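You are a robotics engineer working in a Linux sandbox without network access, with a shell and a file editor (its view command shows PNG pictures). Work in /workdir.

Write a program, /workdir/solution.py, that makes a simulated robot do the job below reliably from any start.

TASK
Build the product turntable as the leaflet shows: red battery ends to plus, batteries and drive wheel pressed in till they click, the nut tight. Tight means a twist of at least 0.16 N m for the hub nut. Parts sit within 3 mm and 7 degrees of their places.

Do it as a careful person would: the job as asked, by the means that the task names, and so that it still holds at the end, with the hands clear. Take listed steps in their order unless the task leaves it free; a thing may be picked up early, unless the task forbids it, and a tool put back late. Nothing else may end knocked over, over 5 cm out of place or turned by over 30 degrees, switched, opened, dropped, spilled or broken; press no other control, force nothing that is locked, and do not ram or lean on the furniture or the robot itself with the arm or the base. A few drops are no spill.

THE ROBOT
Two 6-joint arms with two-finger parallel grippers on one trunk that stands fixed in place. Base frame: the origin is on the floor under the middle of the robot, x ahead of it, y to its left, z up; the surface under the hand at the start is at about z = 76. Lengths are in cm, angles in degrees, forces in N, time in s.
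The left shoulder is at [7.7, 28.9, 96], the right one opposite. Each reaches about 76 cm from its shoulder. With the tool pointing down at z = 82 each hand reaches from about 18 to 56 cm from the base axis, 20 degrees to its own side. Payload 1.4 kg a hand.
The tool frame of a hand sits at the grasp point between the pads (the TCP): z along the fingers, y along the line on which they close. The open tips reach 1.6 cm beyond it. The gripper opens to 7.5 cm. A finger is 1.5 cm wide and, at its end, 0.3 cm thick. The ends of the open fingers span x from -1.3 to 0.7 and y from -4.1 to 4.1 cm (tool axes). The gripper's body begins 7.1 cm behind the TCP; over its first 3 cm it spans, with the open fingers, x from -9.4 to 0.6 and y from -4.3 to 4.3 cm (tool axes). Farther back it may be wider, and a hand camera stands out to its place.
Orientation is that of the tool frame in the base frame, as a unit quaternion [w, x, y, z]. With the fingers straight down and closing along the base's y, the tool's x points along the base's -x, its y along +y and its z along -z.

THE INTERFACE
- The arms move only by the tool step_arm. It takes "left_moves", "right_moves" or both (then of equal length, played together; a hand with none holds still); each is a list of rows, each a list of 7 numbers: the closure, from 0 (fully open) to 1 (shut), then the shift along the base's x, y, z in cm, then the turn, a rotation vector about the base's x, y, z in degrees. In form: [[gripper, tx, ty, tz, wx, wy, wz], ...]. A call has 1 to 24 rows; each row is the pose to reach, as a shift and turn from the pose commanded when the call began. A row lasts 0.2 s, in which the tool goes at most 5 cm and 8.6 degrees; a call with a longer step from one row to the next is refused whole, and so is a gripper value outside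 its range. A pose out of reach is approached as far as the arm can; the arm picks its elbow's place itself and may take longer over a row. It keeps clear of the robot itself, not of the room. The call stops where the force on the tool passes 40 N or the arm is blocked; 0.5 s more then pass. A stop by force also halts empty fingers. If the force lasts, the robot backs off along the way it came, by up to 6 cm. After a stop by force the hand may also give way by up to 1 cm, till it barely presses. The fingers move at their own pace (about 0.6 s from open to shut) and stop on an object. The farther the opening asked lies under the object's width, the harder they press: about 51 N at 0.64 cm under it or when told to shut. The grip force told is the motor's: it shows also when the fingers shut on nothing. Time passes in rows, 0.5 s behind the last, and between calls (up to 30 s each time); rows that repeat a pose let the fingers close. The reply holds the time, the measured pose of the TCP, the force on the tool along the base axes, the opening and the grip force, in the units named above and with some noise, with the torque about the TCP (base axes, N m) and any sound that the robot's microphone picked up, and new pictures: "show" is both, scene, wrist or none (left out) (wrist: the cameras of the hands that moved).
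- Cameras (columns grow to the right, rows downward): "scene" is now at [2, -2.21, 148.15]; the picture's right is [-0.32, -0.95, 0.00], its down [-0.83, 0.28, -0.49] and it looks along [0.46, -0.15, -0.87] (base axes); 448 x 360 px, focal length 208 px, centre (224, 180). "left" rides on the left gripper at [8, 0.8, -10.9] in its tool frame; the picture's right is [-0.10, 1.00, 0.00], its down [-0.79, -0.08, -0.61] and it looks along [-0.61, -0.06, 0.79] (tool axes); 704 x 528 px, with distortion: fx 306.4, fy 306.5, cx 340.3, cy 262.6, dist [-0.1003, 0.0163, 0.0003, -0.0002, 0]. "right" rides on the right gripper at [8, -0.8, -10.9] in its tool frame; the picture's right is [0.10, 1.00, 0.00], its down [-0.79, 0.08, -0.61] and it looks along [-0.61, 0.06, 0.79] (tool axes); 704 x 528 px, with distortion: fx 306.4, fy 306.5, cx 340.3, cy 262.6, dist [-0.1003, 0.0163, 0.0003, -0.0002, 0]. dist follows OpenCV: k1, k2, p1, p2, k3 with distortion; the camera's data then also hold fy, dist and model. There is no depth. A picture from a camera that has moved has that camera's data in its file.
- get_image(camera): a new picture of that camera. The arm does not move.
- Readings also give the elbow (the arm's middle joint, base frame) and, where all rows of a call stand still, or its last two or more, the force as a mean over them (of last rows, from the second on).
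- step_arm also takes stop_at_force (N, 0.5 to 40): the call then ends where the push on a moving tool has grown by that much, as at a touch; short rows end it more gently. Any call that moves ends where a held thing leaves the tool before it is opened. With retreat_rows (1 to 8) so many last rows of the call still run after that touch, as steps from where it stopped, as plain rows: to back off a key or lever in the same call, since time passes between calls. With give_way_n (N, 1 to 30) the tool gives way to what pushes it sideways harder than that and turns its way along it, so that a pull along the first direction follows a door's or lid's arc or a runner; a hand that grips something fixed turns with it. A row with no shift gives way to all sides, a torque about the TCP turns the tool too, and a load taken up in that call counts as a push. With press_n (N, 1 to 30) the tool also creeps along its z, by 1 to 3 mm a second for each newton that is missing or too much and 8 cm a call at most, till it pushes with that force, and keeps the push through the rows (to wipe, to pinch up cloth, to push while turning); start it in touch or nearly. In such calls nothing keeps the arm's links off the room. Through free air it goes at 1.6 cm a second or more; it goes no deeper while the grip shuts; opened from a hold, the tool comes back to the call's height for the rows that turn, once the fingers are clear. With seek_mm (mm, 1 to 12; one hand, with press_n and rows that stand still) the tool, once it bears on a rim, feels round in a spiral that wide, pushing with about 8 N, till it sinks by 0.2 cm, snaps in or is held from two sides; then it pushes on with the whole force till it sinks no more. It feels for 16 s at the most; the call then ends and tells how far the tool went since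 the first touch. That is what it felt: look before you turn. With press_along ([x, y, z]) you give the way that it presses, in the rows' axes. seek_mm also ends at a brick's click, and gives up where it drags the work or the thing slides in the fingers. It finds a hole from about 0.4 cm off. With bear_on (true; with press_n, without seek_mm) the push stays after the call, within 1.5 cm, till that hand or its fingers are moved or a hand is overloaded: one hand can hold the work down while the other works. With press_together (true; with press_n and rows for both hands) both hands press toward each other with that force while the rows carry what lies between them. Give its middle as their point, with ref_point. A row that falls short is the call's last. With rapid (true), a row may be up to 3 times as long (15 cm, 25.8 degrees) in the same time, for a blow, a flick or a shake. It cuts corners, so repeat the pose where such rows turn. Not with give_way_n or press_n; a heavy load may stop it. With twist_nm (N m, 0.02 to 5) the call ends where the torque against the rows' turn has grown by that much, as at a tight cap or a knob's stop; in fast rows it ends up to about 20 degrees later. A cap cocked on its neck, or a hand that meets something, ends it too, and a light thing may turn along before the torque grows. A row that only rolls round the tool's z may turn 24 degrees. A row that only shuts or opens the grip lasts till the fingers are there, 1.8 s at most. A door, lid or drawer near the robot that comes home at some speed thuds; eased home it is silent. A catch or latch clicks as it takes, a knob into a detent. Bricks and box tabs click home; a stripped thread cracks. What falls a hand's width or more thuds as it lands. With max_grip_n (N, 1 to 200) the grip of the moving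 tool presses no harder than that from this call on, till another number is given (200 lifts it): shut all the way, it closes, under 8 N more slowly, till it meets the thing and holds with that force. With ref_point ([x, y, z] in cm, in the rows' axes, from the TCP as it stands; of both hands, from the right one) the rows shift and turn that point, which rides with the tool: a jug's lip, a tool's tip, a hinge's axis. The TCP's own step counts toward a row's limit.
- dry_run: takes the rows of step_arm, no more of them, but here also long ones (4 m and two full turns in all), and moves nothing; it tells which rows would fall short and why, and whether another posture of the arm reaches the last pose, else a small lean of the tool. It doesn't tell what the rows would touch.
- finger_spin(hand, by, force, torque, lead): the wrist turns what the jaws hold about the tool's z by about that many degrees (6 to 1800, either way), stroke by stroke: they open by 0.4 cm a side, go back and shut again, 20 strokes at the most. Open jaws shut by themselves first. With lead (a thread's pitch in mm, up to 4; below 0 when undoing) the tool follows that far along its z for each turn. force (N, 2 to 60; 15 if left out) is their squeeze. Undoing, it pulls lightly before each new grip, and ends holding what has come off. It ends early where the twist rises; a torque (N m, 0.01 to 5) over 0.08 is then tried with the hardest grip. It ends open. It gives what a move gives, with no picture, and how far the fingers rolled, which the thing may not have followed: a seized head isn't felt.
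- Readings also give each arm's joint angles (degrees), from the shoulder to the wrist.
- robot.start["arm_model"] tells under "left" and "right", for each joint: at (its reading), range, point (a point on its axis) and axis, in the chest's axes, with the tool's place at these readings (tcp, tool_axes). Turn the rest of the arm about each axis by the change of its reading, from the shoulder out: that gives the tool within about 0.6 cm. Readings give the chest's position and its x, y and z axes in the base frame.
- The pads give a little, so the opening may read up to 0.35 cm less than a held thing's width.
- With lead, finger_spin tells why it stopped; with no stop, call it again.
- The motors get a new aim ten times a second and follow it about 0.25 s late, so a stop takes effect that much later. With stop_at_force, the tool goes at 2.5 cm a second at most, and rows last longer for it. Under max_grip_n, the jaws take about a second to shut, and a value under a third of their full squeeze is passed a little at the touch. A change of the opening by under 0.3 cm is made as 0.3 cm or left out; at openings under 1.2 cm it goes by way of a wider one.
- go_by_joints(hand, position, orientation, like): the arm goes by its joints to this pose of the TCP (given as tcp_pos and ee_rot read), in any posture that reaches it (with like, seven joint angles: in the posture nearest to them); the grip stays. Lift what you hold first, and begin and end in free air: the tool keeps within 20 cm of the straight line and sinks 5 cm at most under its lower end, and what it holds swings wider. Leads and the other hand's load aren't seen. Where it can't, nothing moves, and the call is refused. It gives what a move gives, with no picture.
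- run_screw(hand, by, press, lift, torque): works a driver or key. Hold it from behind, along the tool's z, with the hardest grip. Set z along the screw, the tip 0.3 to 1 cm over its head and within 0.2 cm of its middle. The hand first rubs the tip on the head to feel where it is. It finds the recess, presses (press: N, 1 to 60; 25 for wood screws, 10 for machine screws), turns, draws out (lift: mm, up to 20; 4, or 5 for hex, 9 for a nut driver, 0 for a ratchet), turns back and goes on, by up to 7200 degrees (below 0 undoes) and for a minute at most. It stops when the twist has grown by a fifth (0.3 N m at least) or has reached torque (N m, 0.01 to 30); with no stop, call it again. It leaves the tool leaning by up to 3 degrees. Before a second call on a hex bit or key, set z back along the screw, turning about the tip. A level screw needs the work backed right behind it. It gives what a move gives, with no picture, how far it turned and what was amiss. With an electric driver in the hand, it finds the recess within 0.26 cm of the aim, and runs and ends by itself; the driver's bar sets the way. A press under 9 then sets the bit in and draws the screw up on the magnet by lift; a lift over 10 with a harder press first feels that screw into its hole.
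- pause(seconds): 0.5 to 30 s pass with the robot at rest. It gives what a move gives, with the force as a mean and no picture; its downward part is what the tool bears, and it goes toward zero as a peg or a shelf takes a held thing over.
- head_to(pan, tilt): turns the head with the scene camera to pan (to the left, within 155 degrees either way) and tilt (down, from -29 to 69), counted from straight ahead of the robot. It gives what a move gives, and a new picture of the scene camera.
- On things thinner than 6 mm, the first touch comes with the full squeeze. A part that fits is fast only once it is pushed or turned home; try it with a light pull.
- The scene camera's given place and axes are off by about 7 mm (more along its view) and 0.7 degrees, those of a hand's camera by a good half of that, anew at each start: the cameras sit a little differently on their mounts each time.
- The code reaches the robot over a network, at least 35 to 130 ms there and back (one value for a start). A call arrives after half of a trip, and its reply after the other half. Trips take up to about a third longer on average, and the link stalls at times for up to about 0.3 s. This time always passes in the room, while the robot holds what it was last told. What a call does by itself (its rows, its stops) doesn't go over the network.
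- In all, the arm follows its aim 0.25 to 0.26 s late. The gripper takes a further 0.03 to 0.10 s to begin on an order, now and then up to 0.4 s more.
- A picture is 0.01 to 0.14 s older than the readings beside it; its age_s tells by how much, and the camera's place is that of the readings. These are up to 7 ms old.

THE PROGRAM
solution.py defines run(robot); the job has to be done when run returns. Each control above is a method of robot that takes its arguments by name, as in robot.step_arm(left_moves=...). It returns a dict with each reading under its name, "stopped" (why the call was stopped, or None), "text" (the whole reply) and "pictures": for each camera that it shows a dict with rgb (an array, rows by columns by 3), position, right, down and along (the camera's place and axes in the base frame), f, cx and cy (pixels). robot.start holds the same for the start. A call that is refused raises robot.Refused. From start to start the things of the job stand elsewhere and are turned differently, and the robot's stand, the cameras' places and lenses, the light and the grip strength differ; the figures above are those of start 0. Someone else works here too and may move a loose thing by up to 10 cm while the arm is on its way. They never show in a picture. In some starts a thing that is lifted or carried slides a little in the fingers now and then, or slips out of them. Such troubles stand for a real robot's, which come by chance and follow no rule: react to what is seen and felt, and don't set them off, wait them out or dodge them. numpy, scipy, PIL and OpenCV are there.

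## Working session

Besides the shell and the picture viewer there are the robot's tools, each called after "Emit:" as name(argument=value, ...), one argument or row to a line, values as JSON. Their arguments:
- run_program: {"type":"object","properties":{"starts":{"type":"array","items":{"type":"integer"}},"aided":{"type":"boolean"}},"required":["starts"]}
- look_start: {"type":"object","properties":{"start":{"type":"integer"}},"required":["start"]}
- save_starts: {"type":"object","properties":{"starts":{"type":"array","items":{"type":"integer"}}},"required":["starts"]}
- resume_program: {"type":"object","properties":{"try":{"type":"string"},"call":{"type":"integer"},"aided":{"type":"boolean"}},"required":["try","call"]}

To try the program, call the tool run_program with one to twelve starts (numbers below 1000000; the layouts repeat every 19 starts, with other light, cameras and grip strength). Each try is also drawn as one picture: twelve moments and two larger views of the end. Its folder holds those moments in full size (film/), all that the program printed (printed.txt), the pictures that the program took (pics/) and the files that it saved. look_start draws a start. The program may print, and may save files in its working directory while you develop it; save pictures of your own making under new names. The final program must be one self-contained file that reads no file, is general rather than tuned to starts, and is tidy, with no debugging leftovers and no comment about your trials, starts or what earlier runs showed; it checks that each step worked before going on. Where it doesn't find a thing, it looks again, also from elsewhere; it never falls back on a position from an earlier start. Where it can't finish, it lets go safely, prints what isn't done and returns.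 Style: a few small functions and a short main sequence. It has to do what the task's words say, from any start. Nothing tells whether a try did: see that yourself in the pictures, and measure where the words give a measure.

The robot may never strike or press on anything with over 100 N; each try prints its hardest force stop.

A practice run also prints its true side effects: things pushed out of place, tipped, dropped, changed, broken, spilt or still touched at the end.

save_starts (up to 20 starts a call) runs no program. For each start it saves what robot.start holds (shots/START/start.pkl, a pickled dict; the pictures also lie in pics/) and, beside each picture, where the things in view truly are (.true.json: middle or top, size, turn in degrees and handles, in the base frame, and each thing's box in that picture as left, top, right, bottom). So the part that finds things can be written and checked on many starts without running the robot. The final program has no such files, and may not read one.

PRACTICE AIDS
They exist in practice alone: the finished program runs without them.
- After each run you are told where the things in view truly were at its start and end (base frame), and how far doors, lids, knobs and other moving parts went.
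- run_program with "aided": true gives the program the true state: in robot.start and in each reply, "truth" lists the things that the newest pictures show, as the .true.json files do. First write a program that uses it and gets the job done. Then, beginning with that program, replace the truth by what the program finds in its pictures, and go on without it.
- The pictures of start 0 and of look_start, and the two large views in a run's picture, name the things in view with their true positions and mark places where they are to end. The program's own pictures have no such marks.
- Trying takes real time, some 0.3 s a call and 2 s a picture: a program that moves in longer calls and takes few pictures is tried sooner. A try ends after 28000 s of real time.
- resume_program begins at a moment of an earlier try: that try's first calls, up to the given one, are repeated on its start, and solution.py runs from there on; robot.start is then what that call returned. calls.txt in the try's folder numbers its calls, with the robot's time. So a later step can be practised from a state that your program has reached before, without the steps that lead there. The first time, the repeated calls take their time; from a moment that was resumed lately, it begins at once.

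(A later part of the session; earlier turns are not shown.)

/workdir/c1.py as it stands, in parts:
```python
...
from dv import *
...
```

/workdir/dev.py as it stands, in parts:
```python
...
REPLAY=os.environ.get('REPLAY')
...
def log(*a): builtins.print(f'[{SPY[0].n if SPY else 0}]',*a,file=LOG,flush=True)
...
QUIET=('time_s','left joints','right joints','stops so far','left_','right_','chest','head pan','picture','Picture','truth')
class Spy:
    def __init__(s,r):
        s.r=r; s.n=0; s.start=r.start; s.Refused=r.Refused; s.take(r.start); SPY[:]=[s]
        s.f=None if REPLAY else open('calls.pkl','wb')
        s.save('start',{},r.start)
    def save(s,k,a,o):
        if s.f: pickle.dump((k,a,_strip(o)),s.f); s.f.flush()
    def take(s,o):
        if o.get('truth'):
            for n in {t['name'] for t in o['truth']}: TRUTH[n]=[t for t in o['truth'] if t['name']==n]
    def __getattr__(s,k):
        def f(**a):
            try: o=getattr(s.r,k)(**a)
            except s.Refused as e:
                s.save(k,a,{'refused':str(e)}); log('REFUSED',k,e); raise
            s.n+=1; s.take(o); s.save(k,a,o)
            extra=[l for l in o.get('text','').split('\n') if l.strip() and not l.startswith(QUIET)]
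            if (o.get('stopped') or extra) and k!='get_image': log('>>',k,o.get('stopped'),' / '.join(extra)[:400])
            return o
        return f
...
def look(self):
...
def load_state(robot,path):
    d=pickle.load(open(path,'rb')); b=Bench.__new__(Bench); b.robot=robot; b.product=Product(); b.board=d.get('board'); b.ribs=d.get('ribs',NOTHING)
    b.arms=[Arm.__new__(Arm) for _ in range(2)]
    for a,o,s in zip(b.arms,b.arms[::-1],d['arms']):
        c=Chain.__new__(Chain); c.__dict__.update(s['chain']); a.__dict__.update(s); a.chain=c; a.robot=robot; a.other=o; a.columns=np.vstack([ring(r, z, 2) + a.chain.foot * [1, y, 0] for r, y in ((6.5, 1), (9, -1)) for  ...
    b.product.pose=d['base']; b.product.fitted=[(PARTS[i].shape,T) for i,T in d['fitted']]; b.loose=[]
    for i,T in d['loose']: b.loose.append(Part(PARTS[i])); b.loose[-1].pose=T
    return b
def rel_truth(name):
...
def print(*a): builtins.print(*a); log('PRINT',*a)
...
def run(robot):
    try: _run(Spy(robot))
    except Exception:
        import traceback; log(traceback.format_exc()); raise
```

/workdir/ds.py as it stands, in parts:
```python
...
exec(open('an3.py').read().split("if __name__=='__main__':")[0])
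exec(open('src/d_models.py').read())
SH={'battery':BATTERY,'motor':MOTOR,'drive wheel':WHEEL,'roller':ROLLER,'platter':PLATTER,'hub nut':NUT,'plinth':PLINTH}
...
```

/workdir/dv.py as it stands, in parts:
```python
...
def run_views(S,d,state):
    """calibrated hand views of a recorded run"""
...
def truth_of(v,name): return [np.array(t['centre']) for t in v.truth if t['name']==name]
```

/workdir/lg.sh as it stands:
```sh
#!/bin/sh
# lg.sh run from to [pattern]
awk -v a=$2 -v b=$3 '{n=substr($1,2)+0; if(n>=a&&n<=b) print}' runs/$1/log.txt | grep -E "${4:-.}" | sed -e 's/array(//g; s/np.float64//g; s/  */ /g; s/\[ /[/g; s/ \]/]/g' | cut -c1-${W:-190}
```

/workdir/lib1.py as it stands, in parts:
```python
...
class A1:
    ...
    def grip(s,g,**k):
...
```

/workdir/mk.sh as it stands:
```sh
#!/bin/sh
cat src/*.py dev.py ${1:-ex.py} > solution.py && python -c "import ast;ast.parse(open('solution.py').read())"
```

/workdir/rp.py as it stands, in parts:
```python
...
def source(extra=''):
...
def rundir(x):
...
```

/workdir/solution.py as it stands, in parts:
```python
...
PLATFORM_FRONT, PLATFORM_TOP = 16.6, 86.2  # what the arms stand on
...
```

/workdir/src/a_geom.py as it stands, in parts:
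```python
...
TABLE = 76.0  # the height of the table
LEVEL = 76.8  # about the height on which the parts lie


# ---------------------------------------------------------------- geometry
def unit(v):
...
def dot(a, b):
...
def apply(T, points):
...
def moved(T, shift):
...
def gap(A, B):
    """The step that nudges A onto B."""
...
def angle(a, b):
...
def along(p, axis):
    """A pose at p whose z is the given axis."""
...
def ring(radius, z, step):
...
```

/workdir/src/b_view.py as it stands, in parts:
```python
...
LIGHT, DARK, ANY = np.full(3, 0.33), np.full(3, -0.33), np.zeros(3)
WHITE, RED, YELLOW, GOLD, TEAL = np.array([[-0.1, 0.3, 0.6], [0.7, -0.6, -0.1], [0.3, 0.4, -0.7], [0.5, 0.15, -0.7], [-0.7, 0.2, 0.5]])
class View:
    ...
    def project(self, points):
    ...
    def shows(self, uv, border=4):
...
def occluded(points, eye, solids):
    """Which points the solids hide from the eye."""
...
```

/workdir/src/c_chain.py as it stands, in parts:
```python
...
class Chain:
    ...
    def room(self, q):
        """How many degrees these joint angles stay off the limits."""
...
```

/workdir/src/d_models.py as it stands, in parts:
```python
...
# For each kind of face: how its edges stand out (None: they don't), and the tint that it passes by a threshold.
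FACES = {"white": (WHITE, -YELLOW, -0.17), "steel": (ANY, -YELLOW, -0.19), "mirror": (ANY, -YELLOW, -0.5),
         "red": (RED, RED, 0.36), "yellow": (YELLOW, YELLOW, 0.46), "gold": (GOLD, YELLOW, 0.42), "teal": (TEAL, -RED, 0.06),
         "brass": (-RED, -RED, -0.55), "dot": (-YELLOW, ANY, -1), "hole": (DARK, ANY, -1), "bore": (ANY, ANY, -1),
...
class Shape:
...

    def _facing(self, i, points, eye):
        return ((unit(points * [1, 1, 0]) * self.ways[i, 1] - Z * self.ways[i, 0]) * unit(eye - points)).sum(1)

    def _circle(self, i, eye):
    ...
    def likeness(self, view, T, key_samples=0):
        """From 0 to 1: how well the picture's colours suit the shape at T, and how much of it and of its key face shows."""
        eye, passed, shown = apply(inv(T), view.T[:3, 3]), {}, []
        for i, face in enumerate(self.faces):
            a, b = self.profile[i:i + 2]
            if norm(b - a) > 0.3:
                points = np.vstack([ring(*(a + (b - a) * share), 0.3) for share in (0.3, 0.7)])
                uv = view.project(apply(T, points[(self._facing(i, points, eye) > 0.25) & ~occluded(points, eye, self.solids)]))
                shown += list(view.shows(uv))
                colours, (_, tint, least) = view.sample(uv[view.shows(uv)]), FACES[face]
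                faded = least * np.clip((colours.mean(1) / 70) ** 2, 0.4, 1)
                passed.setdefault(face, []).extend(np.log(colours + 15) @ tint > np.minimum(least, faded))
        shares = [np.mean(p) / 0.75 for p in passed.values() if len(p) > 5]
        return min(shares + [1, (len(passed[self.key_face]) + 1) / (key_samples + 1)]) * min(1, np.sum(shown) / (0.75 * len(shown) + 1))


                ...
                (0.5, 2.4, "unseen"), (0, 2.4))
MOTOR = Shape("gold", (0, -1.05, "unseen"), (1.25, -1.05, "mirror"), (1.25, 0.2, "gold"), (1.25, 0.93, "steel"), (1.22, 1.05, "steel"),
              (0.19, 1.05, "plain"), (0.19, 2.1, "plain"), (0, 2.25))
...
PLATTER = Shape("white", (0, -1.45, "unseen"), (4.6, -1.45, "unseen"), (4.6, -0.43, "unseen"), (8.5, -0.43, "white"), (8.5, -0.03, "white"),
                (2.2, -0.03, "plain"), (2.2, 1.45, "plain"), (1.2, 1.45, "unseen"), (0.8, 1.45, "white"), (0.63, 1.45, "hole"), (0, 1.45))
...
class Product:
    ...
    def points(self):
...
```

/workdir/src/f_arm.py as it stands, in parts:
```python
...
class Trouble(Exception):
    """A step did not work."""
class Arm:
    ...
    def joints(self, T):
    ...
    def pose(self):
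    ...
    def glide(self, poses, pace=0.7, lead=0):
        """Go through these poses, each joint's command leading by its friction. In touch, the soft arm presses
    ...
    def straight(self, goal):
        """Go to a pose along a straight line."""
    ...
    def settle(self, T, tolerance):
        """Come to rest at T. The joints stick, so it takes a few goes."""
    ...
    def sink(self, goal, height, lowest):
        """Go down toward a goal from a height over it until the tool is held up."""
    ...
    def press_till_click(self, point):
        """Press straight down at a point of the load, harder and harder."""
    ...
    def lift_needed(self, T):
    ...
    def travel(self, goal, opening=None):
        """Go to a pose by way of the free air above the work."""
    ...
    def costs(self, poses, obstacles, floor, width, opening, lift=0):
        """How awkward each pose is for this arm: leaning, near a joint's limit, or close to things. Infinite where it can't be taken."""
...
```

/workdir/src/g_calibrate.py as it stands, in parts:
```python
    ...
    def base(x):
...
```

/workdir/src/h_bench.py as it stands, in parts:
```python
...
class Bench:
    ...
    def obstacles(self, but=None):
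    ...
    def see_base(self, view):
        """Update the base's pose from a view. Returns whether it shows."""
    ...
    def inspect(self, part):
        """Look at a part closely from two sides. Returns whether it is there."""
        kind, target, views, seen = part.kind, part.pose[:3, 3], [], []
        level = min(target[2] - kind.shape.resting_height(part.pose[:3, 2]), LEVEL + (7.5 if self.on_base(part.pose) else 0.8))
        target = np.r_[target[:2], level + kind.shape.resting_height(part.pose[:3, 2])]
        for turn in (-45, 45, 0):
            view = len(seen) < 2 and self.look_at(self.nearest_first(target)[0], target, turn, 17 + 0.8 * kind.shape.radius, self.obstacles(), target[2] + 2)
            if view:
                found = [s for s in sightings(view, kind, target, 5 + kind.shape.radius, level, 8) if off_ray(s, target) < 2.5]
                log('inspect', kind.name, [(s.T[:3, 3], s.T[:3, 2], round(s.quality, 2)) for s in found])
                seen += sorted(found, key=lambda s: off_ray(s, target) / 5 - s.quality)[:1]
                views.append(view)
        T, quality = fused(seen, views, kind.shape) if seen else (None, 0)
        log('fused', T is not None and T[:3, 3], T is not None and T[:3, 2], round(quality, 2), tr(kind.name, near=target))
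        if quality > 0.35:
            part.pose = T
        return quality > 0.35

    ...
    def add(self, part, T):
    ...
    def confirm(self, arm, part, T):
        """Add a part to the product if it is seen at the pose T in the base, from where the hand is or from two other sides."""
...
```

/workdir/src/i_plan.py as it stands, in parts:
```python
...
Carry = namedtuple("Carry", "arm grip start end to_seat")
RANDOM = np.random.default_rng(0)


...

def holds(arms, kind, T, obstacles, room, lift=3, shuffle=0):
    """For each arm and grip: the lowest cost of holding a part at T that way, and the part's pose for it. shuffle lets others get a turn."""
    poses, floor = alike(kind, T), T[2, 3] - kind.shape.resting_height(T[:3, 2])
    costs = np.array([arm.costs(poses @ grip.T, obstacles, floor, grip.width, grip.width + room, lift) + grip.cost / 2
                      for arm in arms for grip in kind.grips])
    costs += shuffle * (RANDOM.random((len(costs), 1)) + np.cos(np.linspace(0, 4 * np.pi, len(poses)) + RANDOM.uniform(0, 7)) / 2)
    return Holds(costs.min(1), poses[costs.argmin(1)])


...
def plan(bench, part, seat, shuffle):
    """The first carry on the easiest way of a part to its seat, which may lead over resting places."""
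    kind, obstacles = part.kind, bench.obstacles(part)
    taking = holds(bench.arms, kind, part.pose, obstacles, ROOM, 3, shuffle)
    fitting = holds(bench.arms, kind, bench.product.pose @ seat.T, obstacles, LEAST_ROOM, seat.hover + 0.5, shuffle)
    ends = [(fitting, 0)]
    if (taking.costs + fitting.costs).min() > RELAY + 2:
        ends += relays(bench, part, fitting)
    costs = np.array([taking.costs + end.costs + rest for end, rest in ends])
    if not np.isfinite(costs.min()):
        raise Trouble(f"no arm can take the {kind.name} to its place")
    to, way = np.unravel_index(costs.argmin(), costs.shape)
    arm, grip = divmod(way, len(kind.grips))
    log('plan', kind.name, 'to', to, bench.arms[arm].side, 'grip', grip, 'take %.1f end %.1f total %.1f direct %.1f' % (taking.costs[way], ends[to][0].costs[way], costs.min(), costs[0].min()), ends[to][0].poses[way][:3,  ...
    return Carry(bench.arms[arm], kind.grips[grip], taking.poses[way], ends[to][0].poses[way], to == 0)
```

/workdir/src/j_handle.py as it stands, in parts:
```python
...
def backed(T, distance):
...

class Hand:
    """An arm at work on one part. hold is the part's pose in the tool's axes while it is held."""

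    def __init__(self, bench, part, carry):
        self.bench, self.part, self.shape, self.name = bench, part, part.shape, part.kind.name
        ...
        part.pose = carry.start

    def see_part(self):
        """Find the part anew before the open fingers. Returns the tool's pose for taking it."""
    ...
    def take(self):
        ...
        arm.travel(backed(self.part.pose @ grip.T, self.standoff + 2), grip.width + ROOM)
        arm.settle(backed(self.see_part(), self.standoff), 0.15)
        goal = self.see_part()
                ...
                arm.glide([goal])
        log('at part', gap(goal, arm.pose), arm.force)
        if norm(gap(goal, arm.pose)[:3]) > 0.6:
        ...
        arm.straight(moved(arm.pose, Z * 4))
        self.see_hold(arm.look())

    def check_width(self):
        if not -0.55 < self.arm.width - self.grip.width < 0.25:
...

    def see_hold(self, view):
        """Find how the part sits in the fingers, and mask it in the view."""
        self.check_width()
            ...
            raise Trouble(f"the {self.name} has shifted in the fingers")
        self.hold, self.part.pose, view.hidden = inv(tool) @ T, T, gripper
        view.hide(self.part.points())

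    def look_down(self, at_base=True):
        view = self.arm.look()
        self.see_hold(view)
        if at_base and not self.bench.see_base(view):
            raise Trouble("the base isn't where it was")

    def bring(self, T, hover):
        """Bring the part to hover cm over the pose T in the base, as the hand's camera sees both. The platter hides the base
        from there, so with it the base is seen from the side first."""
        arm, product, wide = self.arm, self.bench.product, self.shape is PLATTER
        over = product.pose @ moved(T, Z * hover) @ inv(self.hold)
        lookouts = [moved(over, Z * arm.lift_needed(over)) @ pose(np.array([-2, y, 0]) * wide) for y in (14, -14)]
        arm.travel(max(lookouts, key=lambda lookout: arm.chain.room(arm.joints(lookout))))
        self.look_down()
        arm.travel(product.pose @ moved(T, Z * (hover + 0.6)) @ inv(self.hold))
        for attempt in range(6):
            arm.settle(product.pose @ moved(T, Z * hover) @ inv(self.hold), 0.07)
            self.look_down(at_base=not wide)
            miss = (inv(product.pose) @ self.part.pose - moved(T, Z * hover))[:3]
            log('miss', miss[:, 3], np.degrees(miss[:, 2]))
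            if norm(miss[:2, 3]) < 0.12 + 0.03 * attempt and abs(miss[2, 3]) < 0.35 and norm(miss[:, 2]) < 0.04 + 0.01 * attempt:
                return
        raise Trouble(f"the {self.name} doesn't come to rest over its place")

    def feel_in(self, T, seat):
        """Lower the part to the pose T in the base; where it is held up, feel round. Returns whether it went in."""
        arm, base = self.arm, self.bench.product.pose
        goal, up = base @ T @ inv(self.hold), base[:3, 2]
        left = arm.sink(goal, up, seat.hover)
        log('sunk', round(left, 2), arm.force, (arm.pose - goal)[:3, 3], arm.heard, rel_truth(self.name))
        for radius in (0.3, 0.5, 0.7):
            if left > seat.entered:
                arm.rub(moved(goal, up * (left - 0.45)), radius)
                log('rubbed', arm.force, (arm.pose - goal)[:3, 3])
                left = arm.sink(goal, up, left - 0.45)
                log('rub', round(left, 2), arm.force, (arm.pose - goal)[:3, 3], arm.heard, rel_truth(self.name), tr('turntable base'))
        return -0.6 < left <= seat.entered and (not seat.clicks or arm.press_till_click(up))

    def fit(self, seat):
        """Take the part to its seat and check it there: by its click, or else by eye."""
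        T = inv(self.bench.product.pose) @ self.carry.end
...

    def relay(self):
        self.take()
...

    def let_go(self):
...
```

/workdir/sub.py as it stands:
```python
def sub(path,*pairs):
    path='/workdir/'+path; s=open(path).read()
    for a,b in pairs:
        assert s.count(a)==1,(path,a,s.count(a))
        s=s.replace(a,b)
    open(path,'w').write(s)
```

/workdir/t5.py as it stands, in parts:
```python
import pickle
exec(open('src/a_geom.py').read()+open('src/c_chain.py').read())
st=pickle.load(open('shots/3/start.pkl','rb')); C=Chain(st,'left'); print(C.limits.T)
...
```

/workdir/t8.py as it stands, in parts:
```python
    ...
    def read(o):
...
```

```bash
cd /workdir && python - <<'E'
from sub import sub
s=open('src/j_handle.py').read()
a=s.index('class Hand:')
s=s[:a]+'''class Doubt:
    """How far a held part may truly lie from where it is seen, mostly along the camera's ray: a cloud of weighted errors."""

    def __init__(self, ray, across):
        errors = RANDOM.normal(0, across, (4000, 3)) + RANDOM.normal(0, 0.25, (4000, 1)) * ray
        self.errors, self.weights = errors * RANDOM.choice([1, 1, 1, 1, 2.5], (4000, 1)), np.ones(4000)

    def best_aim(self):
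        aims = -RANDOM.choice(self.errors, 300, p=self.weights / self.weights.sum()) * [1, 1, 0]
        return aims[(np.exp(-norm((aims[:, None] + self.errors)[..., :2], axis=2) ** 2 / 0.03) @ self.weights).argmax()]

    def landed(self, place, seat):
        """Learn from the place, counted from its seat, at which the part is seen held up. Returns the chance that it is in."""
        self.errors += RANDOM.normal(0, 0.015, self.errors.shape)
        places, axis = place + self.errors + RANDOM.normal(0, 0.03, self.errors.shape), seat.T[:3, 2]
        misses = places * [1, 1, 0]
        misses = norm(misses if axis[2] > 0.5 else (misses + np.outer(misses @ axis, axis)) / 2, axis=1)
        inside = misses < seat.funnel[0][0]
        suits = np.exp(-0.5 * ((places[:, 2] - np.interp(misses, *zip(*seat.funnel))) / 0.11) ** 2)
        chance = (suits * inside) @ self.weights / ((suits + 0.015) @ self.weights)
        self.weights *= suits + np.where(inside, 0.01, 0.03)
        self.weights /= self.weights.sum()
        return chance


'''+s[a:]
a=s.index('        arm.settle(backed(self.see_part()'); b=s.index("        log('at part'")
s=s[:a]+'''        arm.settle(backed(self.see_part(), self.standoff), 0.2)
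        goal = self.see_part()
        arm.settle(backed(goal, self.standoff - 0.2), 0.12)
        arm.straight(goal)
        with suppress(Trouble):
            arm.settle(goal, 0.15)
'''+s[b:]
s=s.replace('''        self.see_hold(arm.look())

    def check''','''        self.see_hold(arm.look(), least_shift=0)

    def check''')
s=s.replace('''    def see_hold(self, view):
        """Find how the part sits in the fingers, and mask it in the view."""''','''    def see_hold(self, view, least_shift=0.15):
        """Find how the part sits in the fingers, and mask it in the view. Its distance from the camera, which a picture
        tells poorly, is kept unless it has shifted."""''')
s=s.replace('''        self.hold, self.part.pose, view.hidden = inv(tool) @ T, T, gripper
''','''        shift, ray = (T - tool @ self.hold)[:3, 3], unit((T - view.T)[:3, 3])
        if norm(np.cross(shift, ray)) < least_shift:
            T = moved(T, -ray * (shift @ ray))
        self.hold, self.part.pose, view.hidden = inv(tool) @ T, T, gripper
''')
a=s.index('    def look_down('); b=s.index('    def relay(')
s=s[:a]+'''    def look_down(self, at_base=True):
        view = self.arm.look()
        self.see_hold(view)
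        if at_base and not self.bench.see_base(view):
            raise Trouble("the base isn't where it was")

    def tool_for(self, T):
        """The tool's pose that brings the part to the pose T in the base."""
        return self.bench.product.pose @ T @ inv(self.hold)

    def offset(self, T):
        return (inv(self.bench.product.pose) @ self.part.pose - T)[:3, 3]

    def bring(self, T, hover):
        """Carry the part over the pose T in the base. The platter hides the base from there, so with it the base is seen from the side."""
        arm, over = self.arm, self.tool_for(moved(T, Z * hover))
        lookouts = [moved(over, Z * arm.lift_needed(over)) @ pose(np.array([-2, y, 0]) * (self.shape is PLATTER)) for y in (14, -14)]
        arm.travel(max(lookouts, key=lambda lookout: arm.chain.room(arm.joints(lookout))))
        self.look_down()
        cost = arm.costs(self.tool_for(T)[None], self.bench.obstacles(self.part) - Z * 0.6, LEVEL, arm.width, arm.width)[0]
        if not np.isfinite(cost) or norm(gap(inv(self.grip.T), self.hold)[3:]) > 14:
            raise Trouble(f"the {self.name} is held askew")
        arm.travel(self.tool_for(moved(T, Z * (hover + 0.4))))

    def hover(self, T):
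        """Hold the part at the pose T in the base, as the hand's camera sees both."""
        self.arm.glide([self.tool_for(T)])
        for _ in range(4):
            self.look_down(at_base=self.shape is not PLATTER)
            miss = gap(self.arm.pose, self.tool_for(T))
            log('miss', self.offset(T), miss[3:], rel_truth(self.name))
            if norm(miss[:3]) > 2:
                self.arm.travel(self.tool_for(T))
            self.arm.settle(self.tool_for(T), 0.11)
            if norm(miss[:3]) < 0.5 and norm(miss[3:]) < 2.5:
                return
        raise Trouble(f"the {self.name} doesn't come to rest over its place")

    def feel_in(self, T, seat):
        """Lower the part to the pose T in the base. Where it is held up, lift it and try the likeliest spot. Returns whether it went in."""
        arm, hidden, height, drifts = self.arm, self.shape is PLATTER, seat.funnel[-1][1] + 0.6, [np.zeros(3)] * 2
        ray = (inv(self.bench.product.pose) @ self.tool_for(T))[:3, :3] @ unit((self.hold - arm.mount)[:3, 3])
        doubt = Doubt(ray, 0.18 if hidden else 0.06)
        for peck in range(20 if hidden else 10):
            aim = moved(T, doubt.best_aim() - np.mean(drifts, axis=0))
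            self.hover(moved(aim, Z * height))
            arm.heard = ""
            arm.sink(self.tool_for(aim), height, lowest=-1.6)
            self.look_down(at_base=not hidden)
            place, chance = self.offset(T), doubt.landed(self.offset(T), seat)
            log('peck', peck, self.name, 'aim', (aim - T)[:2, 3], 'at', place, 'chance %.2f' % chance, 'err', doubt.weights @ doubt.errors, 'ray', ray, rel_truth(self.name))
            if "snap" in arm.heard or chance > 0.75 and (not seat.clicks or arm.press_till_click(self.part.pose[:3, 3])):
                return True
            drifts.append(self.offset(aim).clip(-0.3, 0.3) * [1, 1, 0])
            height = max(place[2], seat.funnel[1][1] - 0.2) + 0.55
            arm.glide([moved(arm.pose, Z * (height - place[2]))])
        return False

    def fit(self, seat):
        """Take the part to its seat and check it there: by its click, or else by eye."""
        T = inv(self.bench.product.pose) @ self.carry.end
        self.take()
        for _ in range(2):
            self.bring(T, seat.funnel[-1][1] + 0.6)
            if self.feel_in(T, seat):
                self.let_go()
                if seat.clicks:
                    return self.bench.add(self.part, T)
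                if self.bench.confirm(self.arm, self.part, T):
                    return None
                raise Trouble(f"the {self.name} doesn't sit right")
        raise Trouble(f"the {self.name} doesn't go into its place")

    def set_down(self, T):
        """Lower the part onto the board, where it is to have about the pose T."""
        goal = T @ self.grip.T
        goal = moved(goal, (T - goal @ self.hold)[:3, 3])
        self.arm.travel(moved(goal, Z * 1.5))
        self.check_width()
        self.arm.sink(goal, 1.5, lowest=-2.2)
        self.part.pose = self.arm.pose @ self.hold

'''+s[b:]
open('src/j_handle.py','w').write(s)
sub('src/i_plan.py',
('''def holds(arms, kind, T, obstacles, room, lift=3, shuffle=0):
    """For each arm and grip: the lowest cost of holding a part at T that way, and the part's pose for it. shuffle lets others get a turn."""
''','''def holds(arms, kind, T, obstacles, room, lift=3, shuffle=0, sight=0.15):
    """For each arm and grip: the lowest cost of holding a part at T that way, and the part's pose for it.
    shuffle lets other holds get a turn; sight is how much it counts that the camera looks down steeply."""
'''),
('''lift) + grip.cost / 2
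                      for arm''','''lift) + grip.cost / 2
                      + sight * (np.maximum(angle((poses @ grip.T @ arm.mount - poses)[:, :3, 3], Z) - 42, 0) / 10) ** 2
                      for arm'''),
('seat.hover + 0.5, shuffle)','seat.funnel[-1][1] + 1.1, shuffle, 1)'),
('    costs += shuffle * (','    costs += min(shuffle, 2.5) * ('))
sub('dev.py',("a.columns=np.vstack([ring(r, z, 2) + a.chain.foot * [1, y, 0] for r, y in ((6.5, 1), (9, -1)) for z in range(86, 112, 2)])","a.columns=np.vstack([ring(r, z, 2) + a.chain.foot * [1, y, 0] for r, y in ((6.5, 1), (9, -1)) for z in range(86, 112, 2)]+ [[PLATFORM_FRONT - 0.5, y, PLATFORM_TOP - 0.5] for y in range(-45, 46, 2)])"))
E
sed -i '/for a in b.arms: a.columns/d' t30.py; ./mk.sh; ls runs/030_start21/*.pkl; (python t30.py 21 22 23 25 27 29 > v/p1.txt 2>&1 &) ; python t30.py 30 31 32 33 36 37 > v/p2.txt 2>&1; sleep 20; cat v/p1.txt v/p2.txt
```

```text
runs/030_start21/calls.pkl
runs/030_start21/state_0.pkl
runs/030_start21/state_1.pkl
21 2 bat:r12(2.5+4.8)@30/22 bat:l48(1.6+7.6)@29/31 rol:r0(0.3+5.4)@10/10 rol:l0(0.0+5.4)@2/10 rol:l0(0.4+5.4)@16/10 turn:r180@0 22s
22 3 bat:r14(2.1+4.4)@21/22 bat:r12(6.7+4.6)@30/22 mot>:l17(0.0+0.0)@2/0 mot>:r14(2.3+1.4)@35/35 rol:r0(0.4+5.4)@10/10 rol>:r3(2.8+1.9)@35/35 rol:r0(0.0+5.4)@0/10 rol:r0(1.7+5.4)@30/10 hub>:l7(0.5+0.3)@11/8 turn:r180@0 51s
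23 4 bat>:l17(0.6+2.7)@10/14 bat:l26(0.8+9.3)@20/20 bat>:l3(3.4+4.1)@41/45 bat:r17(0.3+3.4)@10/14 mot>:r14(1.9+1.4)@33/35 rol:r0(3.1+15.2)@40/30 rol:l0(0.0+5.4)@1/10 rol>:l9(3.6+2.9)@35/35 rol:r0(0.0+5.4)@0/10 turn:l120@24 pli>:r0(5.9+3.4)@54/43 79s
25 6 bat:r60(0.1+7.0)@11/14 bat>:r57(0.0+0.0)@0/0 bat:r17(0.3+3.4)@10/14 rol>:l0(0.0+0.5)@0/10 rol:r0(0.0+8.4)@0/20 rol:l0(0.0+5.4)@6/10 rol:l0(0.6+5.4)@20/10 turn:r180@8 pli:r11(2.1+1.0)@30/30 36s
30 11 bat>:l18(0.0+0.0)@2/0 bat>:l18(0.0+0.0)@0/0 bat:l54(0.1+3.6)@10/14 bat:l54(0.1+3.5)@10/14 mot>:l26(0.7+4.7)@25/46 rol:l0(0.0+5.4)@1/10 rol:l0(0.0+5.4)@2/10 rol:l0(0.3+5.4)@15/10 turn:l180@0 53s
31 12 bat:l56(0.3+4.2)@10/14 bat:r21(0.9+3.6)@11/10 rol:r0(0.2+5.4)@14/10 rol:l0(0.1+5.4)@0/10 rol>:r3(2.8+1.9)@35/35 rol:r0(0.0+5.4)@0/10 turn:r180@0 11s
32 13 bat:l50(2.9+7.8)@40/31 bat:l54(6.5+3.5)@23/14 mot>:l27(1.6+2.5)@32/35 rol:r0(1.6+5.8)@30/10 rol:l0(0.1+5.4)@7/10 rol:l0(0.1+5.4)@8/10 turn:r180@8 pli>:r4(2.7+0.4)@39/18 46s
33 14 bat:r21(0.1+3.1)@10/10 bat:r11(3.2+7.9)@29/31 rol:r0(0.0+5.4)@0/10 rol:l0(0.0+5.4)@1/10 rol:r0(0.0+5.4)@1/10 turn:r180@0 pli>:r4(1.0+0.5)@24/18 27s
36 17 bat:r21(0.0+9.3)@4/22 bat:l51(2.2+5.3)@34/22 mot:r0(2.1+8.8)@34/35 dri>:l1(1.1+1.6)@24/24 rol:r0(1.7+9.0)@30/20 rol:l0(0.0+9.3)@7/20 rol>:l13(1.4+1.9)@23/26 rol:r0(0.0+5.4)@0/10 turn:r150@16 pli>:r4(2.8+0.4)@38/18 37s
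37 18 bat:r59(1.2+5.9)@1/10 bat:r17(0.3+3.4)@10/14 rol:r0(0.2+5.4)@10/10 rol>:l3(2.8+1.9)@35/35 rol:r0(0.0+5.4)@0/10 rol:r0(3.2+5.4)@40/10 turn:r180@0 16s
```

```bash
cd /workdir && cat v/p1.txt | tail -2; W=230 ./lg.sh 032_start49 162 232 'inspect|fused|plan|see_part|PRINT|width|set down'; cat t34.py | head -40
```

```text
23 4 bat>:l17(0.6+2.7)@10/14 bat:l26(0.8+9.3)@20/20 bat>:l3(3.4+4.1)@41/45 bat:r17(0.3+3.4)@10/14 mot>:r14(1.9+1.4)@33/35 rol:r0(3.1+15.2)@40/30 rol:l0(0.0+5.4)@1/10 rol>:l9(3.6+2.9)@35/35 rol:r0(0.0+5.4)@0/10 turn:l120@24 pli>:r0(5.9+3.4)@54/43 79s
25 6 bat:r60(0.1+7.0)@11/14 bat>:r57(0.0+0.0)@0/0 bat:r17(0.3+3.4)@10/14 rol>:l0(0.0+0.5)@0/10 rol:r0(0.0+8.4)@0/20 rol:l0(0.0+5.4)@6/10 rol:l0(0.6+5.4)@20/10 turn:r180@8 pli:r11(2.1+1.0)@30/30 36s
[165] inspect motor [([19.45, 27.33, 77.97]), [-0.98, 0.15, 0.1]), 0.47), ([19.48, 26.6 , 77.74]), [-0.98, 0.19, 0.07]), (0.29))]
[167] inspect motor []
[169] inspect motor [([19.39, 27.49, 77.79]), [-0.99, -0.1 , 0.04]), (0.45)), ([19.39, 26.73, 77.69]), [-0.98, 0.16, 0.07]), (0.38))]
[169] fused [19.56 27.38 77.29] [-1. 0.02 0.08] 0.55 [([20.0, 27.3, 77.2], -93.0, 90)]
[169] plan motor to 63 left grip 18 take 0.6 end 0.2 total 18.4 direct inf [45.02 9.93 78.05] [0. 1. 0.]
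[171] see_part 0.63 [-0.29 0.09 -0.19] 0.8
[173] see_part 0.67 [0.02 0.05 0.01] 0.3
[176] width 2.36 2.5
[188] set down -0.2 [5.2 -6.7 6.5]
[194] inspect motor [([45.47, 10.72, 77.47]), [-0.05, -1. , -0.04]), 0.6), ([45.44, 10.82, 77.66]), [-0.04, -1. , -0.05]), 0.58)]
[196] inspect motor [([45.41, 9.84, 77.94]), [0. , 1. , -0.09]), 0.73), ([45.61, 9.94, 77.6]), [-0.01, 1. , -0.05]), 0.72), ([45.38, 9.97, 77.98]), [-0.11, 0.99, 0.09]), 0.61)]
[196] fused [45.46 10.94 77.79] [0.01 -1. -0.01] 0.49 [([45.7, 10.1, 78.1], 180.0, 90)]
[196] plan motor to 38 right grip 14 take 1.4 end 1.4 total 11.7 direct inf [27.02 -18.87 78.21] [0. 0.34 0.94]
[200] see_part 0.0 [-0.21 -0.18 -0.02] 1.2
[200] PRINT Trying again: the motor isn't where it was.
[209] inspect motor [([45.47, 10.63, 77.42]), [-0.06, -1. , -0.03]), 0.65), ([45.38, 10.98, 77.94]), [-0.05, -1. , -0.05]), 0.61)]
[211] inspect motor [([45.45, 9.91, 77.85]), [-0. , 1. , -0.06]), 0.72), ([45.61, 9.97, 77.55]), [-0. , 1. , -0.06]), 0.74), ([45.52, 9.92, 77.73]), [0.01, 1. , -0.08]), 0.73)]
[211] fused [45.43 10.95 77.86] [0. -1. 0.01] 0.5 [([45.7, 10.1, 78.1], 180.0, 90)]
[211] plan motor to 38 right grip 14 take 2.3 end 1.4 total 12.6 direct inf [27.02 -18.87 78.21] [0. 0.34 0.94]
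[215] see_part 0.0 [-0.18 -0.37 -0.01] 1.6
[215] PRINT Trying again: the motor isn't where it was.
[224] inspect motor [([45.44, 10.64, 77.4]), [-0.05, -1. , -0.04]), 0.63), ([45.36, 11.01, 77.97]), [-0.05, -1. , -0.06]), 0.57)]
[226] inspect motor [([45.4 , 9.87, 77.94]), [-0.01, 1. , -0.08]), 0.71), ([45.58, 9.97, 77.6]), [-0.02, 1. , -0.05]), 0.73), ([45.49, 9.91, 77.78]), [-0. , 1. , -0.07]), 0.71)]
[226] fused [45.42 10.95 77.83] [0. -1. 0.01] 0.49 [([45.7, 10.1, 78.1], 180.0, 90)]
[226] plan motor to 38 right grip 14 take 4.3 end 1.4 total 14.9 direct inf [27.02 -18.87 78.21] [0. 0.34 0.94]
[230] see_part 0.0 [-0.15 -0.32 -0.02] 1.5
[230] PRINT Trying again: the motor isn't where it was.
from e30 import *
import time
S=source(); Z=S.Z; S.log=lambda *a:None; rows={}; names=sys.argv[2:]
for d in sorted(glob.glob('runs/030*'))[int(sys.argv[1])::2]:
    b,views=run_views(S,d,d+'/state_0.pkl'); T=truths(d); A=to_arm(S,b,T)
    marks=[int(l.split(']')[0][1:]) for l in open(d+'/log.txt') if 'PART ' in l]+[9999]
    for p,n,m in zip(b.loose,marks,marks[1:]):
        if names and p.kind.name.split()[-1] not in names: continue
        vs=[v for v in views if n<v.i<=m]; b.look_at=lambda *a: vs.pop(0) if vs else None
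        q=[]; S.log=lambda *a: q.append(a[3]) if a[0]=='fused' else 0
        ok=b.inspect(p)
        c=p.pose[:3,3]+(p.pose[:3,2]*.6 if p.kind.name=='motor' else 0)
        t=min((t for t in T if t['name']==p.kind.name),key=lambda t:S.norm(S.apply(A,t['centre'])-c)); e=c-S.apply(A,t['centre'])
        tilt=S.angle(p.pose[:3,2],S.Z); tt=t['tilt']
        if p.kind.name in('battery','roller'): tilt=abs(90-tilt); tt=min(tt,180-tt)
        if names or S.norm(e[:2])>.6 or abs(e[2]-.1)>.3 or q[0]<.6: rows.setdefault(p.kind.name,[]).append(f"{d[-2:]}:{S.norm(e[:2]):.1f}/{e[2]:+.2f}/{tilt:.0f}({tt})q{q[0]}")
for k,v in rows.items(): print(k,' '.join(v))
```

```bash
cd /workdir && SC=3 python c1.py 032_start49 motor 165 167 169 171 194 196 200 209
```

```text
(no output)
```

View /workdir/v/a.png

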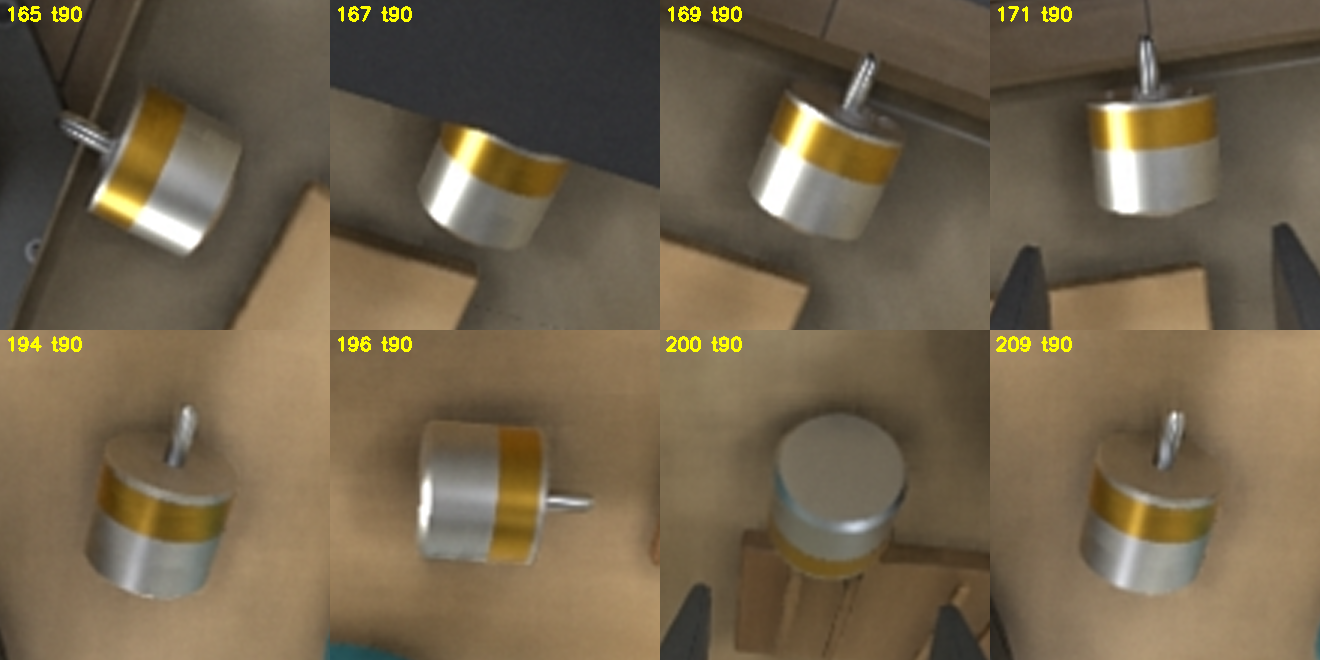

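```bash
cd /workdir && cat v/p1.txt | tail -2; cat e30.py t36.py | head -70; (SRC=old/src_ctx7 python t34.py 0 motor nut > v/o0.txt 2>&1 &); SRC=old/src_ctx7 python t34.py 1 motor nut > v/o1.txt 2>&1; sleep 5; cat v/o0.txt v/o1.txt
```

```text
25 6 bat:r60(0.1+7.0)@11/14 bat>:r57(0.0+0.0)@0/0 bat:r17(0.3+3.4)@10/14 rol>:l0(0.0+0.5)@0/10 rol:r0(0.0+8.4)@0/20 rol:l0(0.0+5.4)@6/10 rol:l0(0.6+5.4)@20/10 turn:r180@8 pli:r11(2.1+1.0)@30/30 36s
27 8 bat>:r51(0.6+0.6)@20/20 bat:r17(0.3+3.7)@10/14 bat:r8(2.8+12.1)@41/39 mot>:l2(0.1+0.2)@11/13 dri:l0(1.9+6.0)@32/32 rol:r0(1.7+5.4)@30/10 rol:l0(0.0+5.4)@5/10 rol:r0(0.6+5.4)@20/10 hub:l9(2.6+0.9)@25/24 turn:r180@0 56s
from dv import *
def truths(d):
    T={}
    for k,a,o in records(d):
        for t in o.get('truth') or []:
            if t.get('centre'): T[(t['name'],tuple(t['centre']))]=t
    return list(T.values())
def to_arm(S,b,T):
    B=[t for t in T if t['name']=='turntable base'][0]
    return b.product.pose@S.inv(S.pose([*B['centre'][:2],76.8],S.rot(S.Z*B['yaw'])))
if __name__=='__main__':
  S=source(); rows={}
  for d in sorted(glob.glob('runs/030*')):
    b=S.load_state(None,d+'/state_1.pkl'); T=truths(d); A=to_arm(S,b,T)
    for p in b.loose:
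        if p.pose is None: print(d,p.kind.name,'none'); continue
        c=p.pose[:3,3]+(p.pose[:3,2]*.6 if p.kind.name=='motor' else 0)
        t=min((t for t in T if t['name']==p.kind.name),key=lambda t:S.norm(S.apply(A,t['centre'])-c)); e=c-S.apply(A,t['centre'])
        tilt=S.angle(p.pose[:3,2],S.Z); 
        if p.kind.name in('battery','roller'): tilt=abs(90-tilt); tt=min(t['tilt'],180-t['tilt'])
        else: tt=t['tilt']
        rows.setdefault(p.kind.name,[]).append(f"{d[-2:]}:{S.norm(e[:2]):.1f}/{e[2]:+.2f}/{tilt:.0f}({tt})")
  for k,v in rows.items(): print(k,' '.join(v))
from dv import *
S=source(); Z=S.Z
def why(b,T,grip,arm,obs,floor,room,lift):
    P=T@grip.T; c=arm.costs(P[None],obs,floor,grip.width,grip.width+room,lift)[0]
    d=S.gripper_distance(S.apply(S.inv(P),obs),grip.width,grip.width+room); i=d.argmin()
    return f"cost {c:.1f} lean {S.angle(P[:3,2],-Z):.0f} room {arm.chain.room(arm.joints(P)):.0f} clear {d[i]:.2f} at base {S.apply(S.inv(b.product.pose),obs[i])} tool {S.apply(S.inv(P),obs[i])}"
for s in sys.argv[1:]:
    b=S.load_state(None,f'runs/030_start{s}/state_1.pkl')
    for seat in S.SEATS[:7]:
        part=[p for p in b.loose if p.kind is seat.kind][0]; obs=b.obstacles(part); T=b.product.pose@seat.T
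        h=S.holds(b.arms,seat.kind,T,obs,S.LEAST_ROOM,seat.hover+.5); w=h.costs.argmin(); a,g=divmod(w,len(seat.kind.grips))
        print(s,seat.kind.name,a,g,why(b,h.poses[w],seat.kind.grips[g],b.arms[a],obs,0,S.LEAST_ROOM,seat.hover+.5))
        b.add(part,seat.T)
motor 22:0.2/+0.39/89(90)q0.67 25:0.2/+0.23/1(0)q0.71 29:0.6/+0.12/90(90)q0.66 31:0.3/+0.58/1(0)q0.58 33:0.2/+0.28/2(0)q0.54 37:0.2/+0.18/27(26)q0.78
hub nut 22:0.4/+0.06/1(0)q0.59 25:0.3/-0.08/2(0)q0.77 29:0.3/+0.29/9(10)q0.67 31:0.4/+0.20/2(0)q0.7 33:0.2/+0.45/3(0)q0.69 37:0.4/+0.15/42(40)q0.74
```

```bash
cd /workdir && sleep 30; cat v/o0.txt; cat v/p1.txt | tail -1; python - <<'E'
from sub import sub
sub('src/d_models.py',
('''"steel": (ANY, -YELLOW, -0.19), "mirror": (ANY, -YELLOW, -0.5),
''','''"steel": (ANY, -YELLOW, -0.19),
'''),
('''    def _facing(self, i, points, eye):
        return ((unit(points * [1, 1, 0]) * self.ways[i, 1] - Z * self.ways[i, 0]) * unit(eye - points)).sum(1)
''','''    def _normals(self, i, points):
        return unit(points * [1, 1, 0]) * self.ways[i, 1] - Z * self.ways[i, 0]

    def _facing(self, i, points, eye):
        return dot(self._normals(i, points), unit(eye - points))
'''),
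('''how much of it and of its key face shows."""''','''how much of it and of its key face shows.
        Steel is grey only where it mirrors what is above it."""'''),
('''                uv = view.project(apply(T, points[(self._facing(i, points, eye) > 0.25) & ~occluded(points, eye, self.solids)]))
''','''                facing = self._facing(i, points, eye)
                grey = (2 * facing[:, None] * self._normals(i, points) - unit(eye - points)) @ T[2, :3] > 0.15
                uv = view.project(apply(T, points[(facing > 0.25) & (grey | (face != "steel")) & ~occluded(points, eye, self.solids)]))
'''),
('''(0, -1.05, "unseen"), (1.25, -1.05, "mirror")''','''(0, -1.05, "steel"), (1.25, -1.05, "steel")'''))
E
(python t34.py 0 motor nut > v/n0.txt 2>&1 &); python t34.py 1 motor nut > v/n1.txt 2>&1; sleep 15; cat v/n0.txt v/n1.txt
cat > m49.py <<'E'
from dv import *
S=source(); d=rundir(sys.argv[1]); b,views=run_views(S,d,d+'/state_2.pkl'); S.log=lambda *a: print(*a) if a[0]=='fused' else 0
p=[p for p in b.loose if p.kind is S.MOTORS][0]
for grp in sys.argv[2:]:
    ids=list(map(int,grp.split(','))); vs=[v for v in views if v.i in ids]; t=truth_of(vs[0],'motor')[0]
    p.pose=S.along(t,S.X); b.look_at=lambda *a: vs.pop(0) if vs else None; b.inspect(p)
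E
python m49.py 032_start49 165,167,169 194,196 209,211 224,226
```

```text
motor 21:0.2/+0.33/2(0)q0.63 23:0.2/+0.21/89(90)q0.75 27:0.3/+0.28/1(0)q0.68 30:0.4/+0.09/88(90)q0.66 32:0.3/+0.08/89(90)q0.76 36:0.3/+0.31/2(0)q0.65
hub nut 21:0.3/+0.30/30(32)q0.66 23:0.3/+0.08/2(0)q0.81 27:0.2/+0.40/1(0)q0.77 30:0.2/+0.40/8(9)q0.9 32:0.2/+0.11/1(0)q0.83 36:0.2/+0.54/1(0)q0.73
29 10 bat:l26(1.8+8.9)@34/20 bat>:l44(14.1+4.3)@48/45 bat:r12(0.6+4.7)@20/22 mot>:l27(1.4+2.4)@32/35 rol>:l0(0.4+1.6)@10/30 rol:r14(0.7+14.6)@12/32 rol>:l9(2.8+2.9)@35/35 rol:l0(1.6+6.3)@30/10 rol>:l2(4.5+1.5)@45/27 rol:l0(1.6+8.6)@30/20 turn:l110@32 pli>:r3(3.9+1.0)@45/25 100s
motor 21:0.2/+0.33/2(0)q0.63 23:0.2/+0.21/89(90)q0.75 27:0.3/+0.28/1(0)q0.68 30:0.4/+0.09/88(90)q0.66 32:0.3/-0.01/89(90)q0.72 36:0.3/+0.31/2(0)q0.65
hub nut 21:0.3/+0.30/30(32)q0.66 23:0.3/+0.08/2(0)q0.81 27:0.2/+0.40/1(0)q0.77 30:0.2/+0.40/8(9)q0.9 32:0.2/+0.11/1(0)q0.83 36:0.2/+0.54/1(0)q0.73
motor 22:0.2/+0.39/91(90)q0.66 25:0.2/+0.23/1(0)q0.71 29:0.5/+0.10/90(90)q0.59 31:0.3/+0.58/1(0)q0.58 33:0.2/+0.28/2(0)q0.54 37:0.2/+0.18/27(26)q0.78
hub nut 22:0.4/+0.06/1(0)q0.59 25:0.3/-0.08/2(0)q0.77 29:0.3/+0.29/9(10)q0.67 31:0.4/+0.20/2(0)q0.7 33:0.2/+0.45/3(0)q0.69 37:0.4/+0.15/42(40)q0.74
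fused [19.8  27.35 77.04] [-1.    0.03 -0.05] 0.54 []
fused [45.39  9.89 78.03] [-0.01  1.    0.  ] 0.73 []
fused [45.42  9.95 77.96] [-0.03  1.    0.04] 0.71 []
fused [45.4   9.95 77.97] [-0.02  1.    0.04] 0.7 []
```

```bash
cd /workdir && python - <<'E'
from sub import sub
sub('src/h_bench.py',('''        for turn in (-45, 45, 0):
            view = len''','''        for turn in RANDOM.uniform(-20, 20) + np.array([-45, 45, 0]):
            view = len'''))
sub('src/i_plan.py',('RANDOM = np.random.default_rng(0)\n',''))
sub('src/a_geom.py',('on which the parts lie\n','on which the parts lie\nRANDOM = np.random.default_rng(0)\n'))
sub('dev.py',("            try: o=getattr(s.r,k)(**a)\n","            if not REPLAY and (os.path.exists('/workdir/STOP') or os.path.exists('STOP')): raise Halt()\n            try: o=getattr(s.r,k)(**a)\n"),
("class Spy:","class Halt(BaseException): pass\nclass Spy:"),
("    except Exception:\n","    except Halt: log('HALTED')\n    except Exception:\n"))
E
rm -f STOP; ./mk.sh
```

```text
(no output)
```

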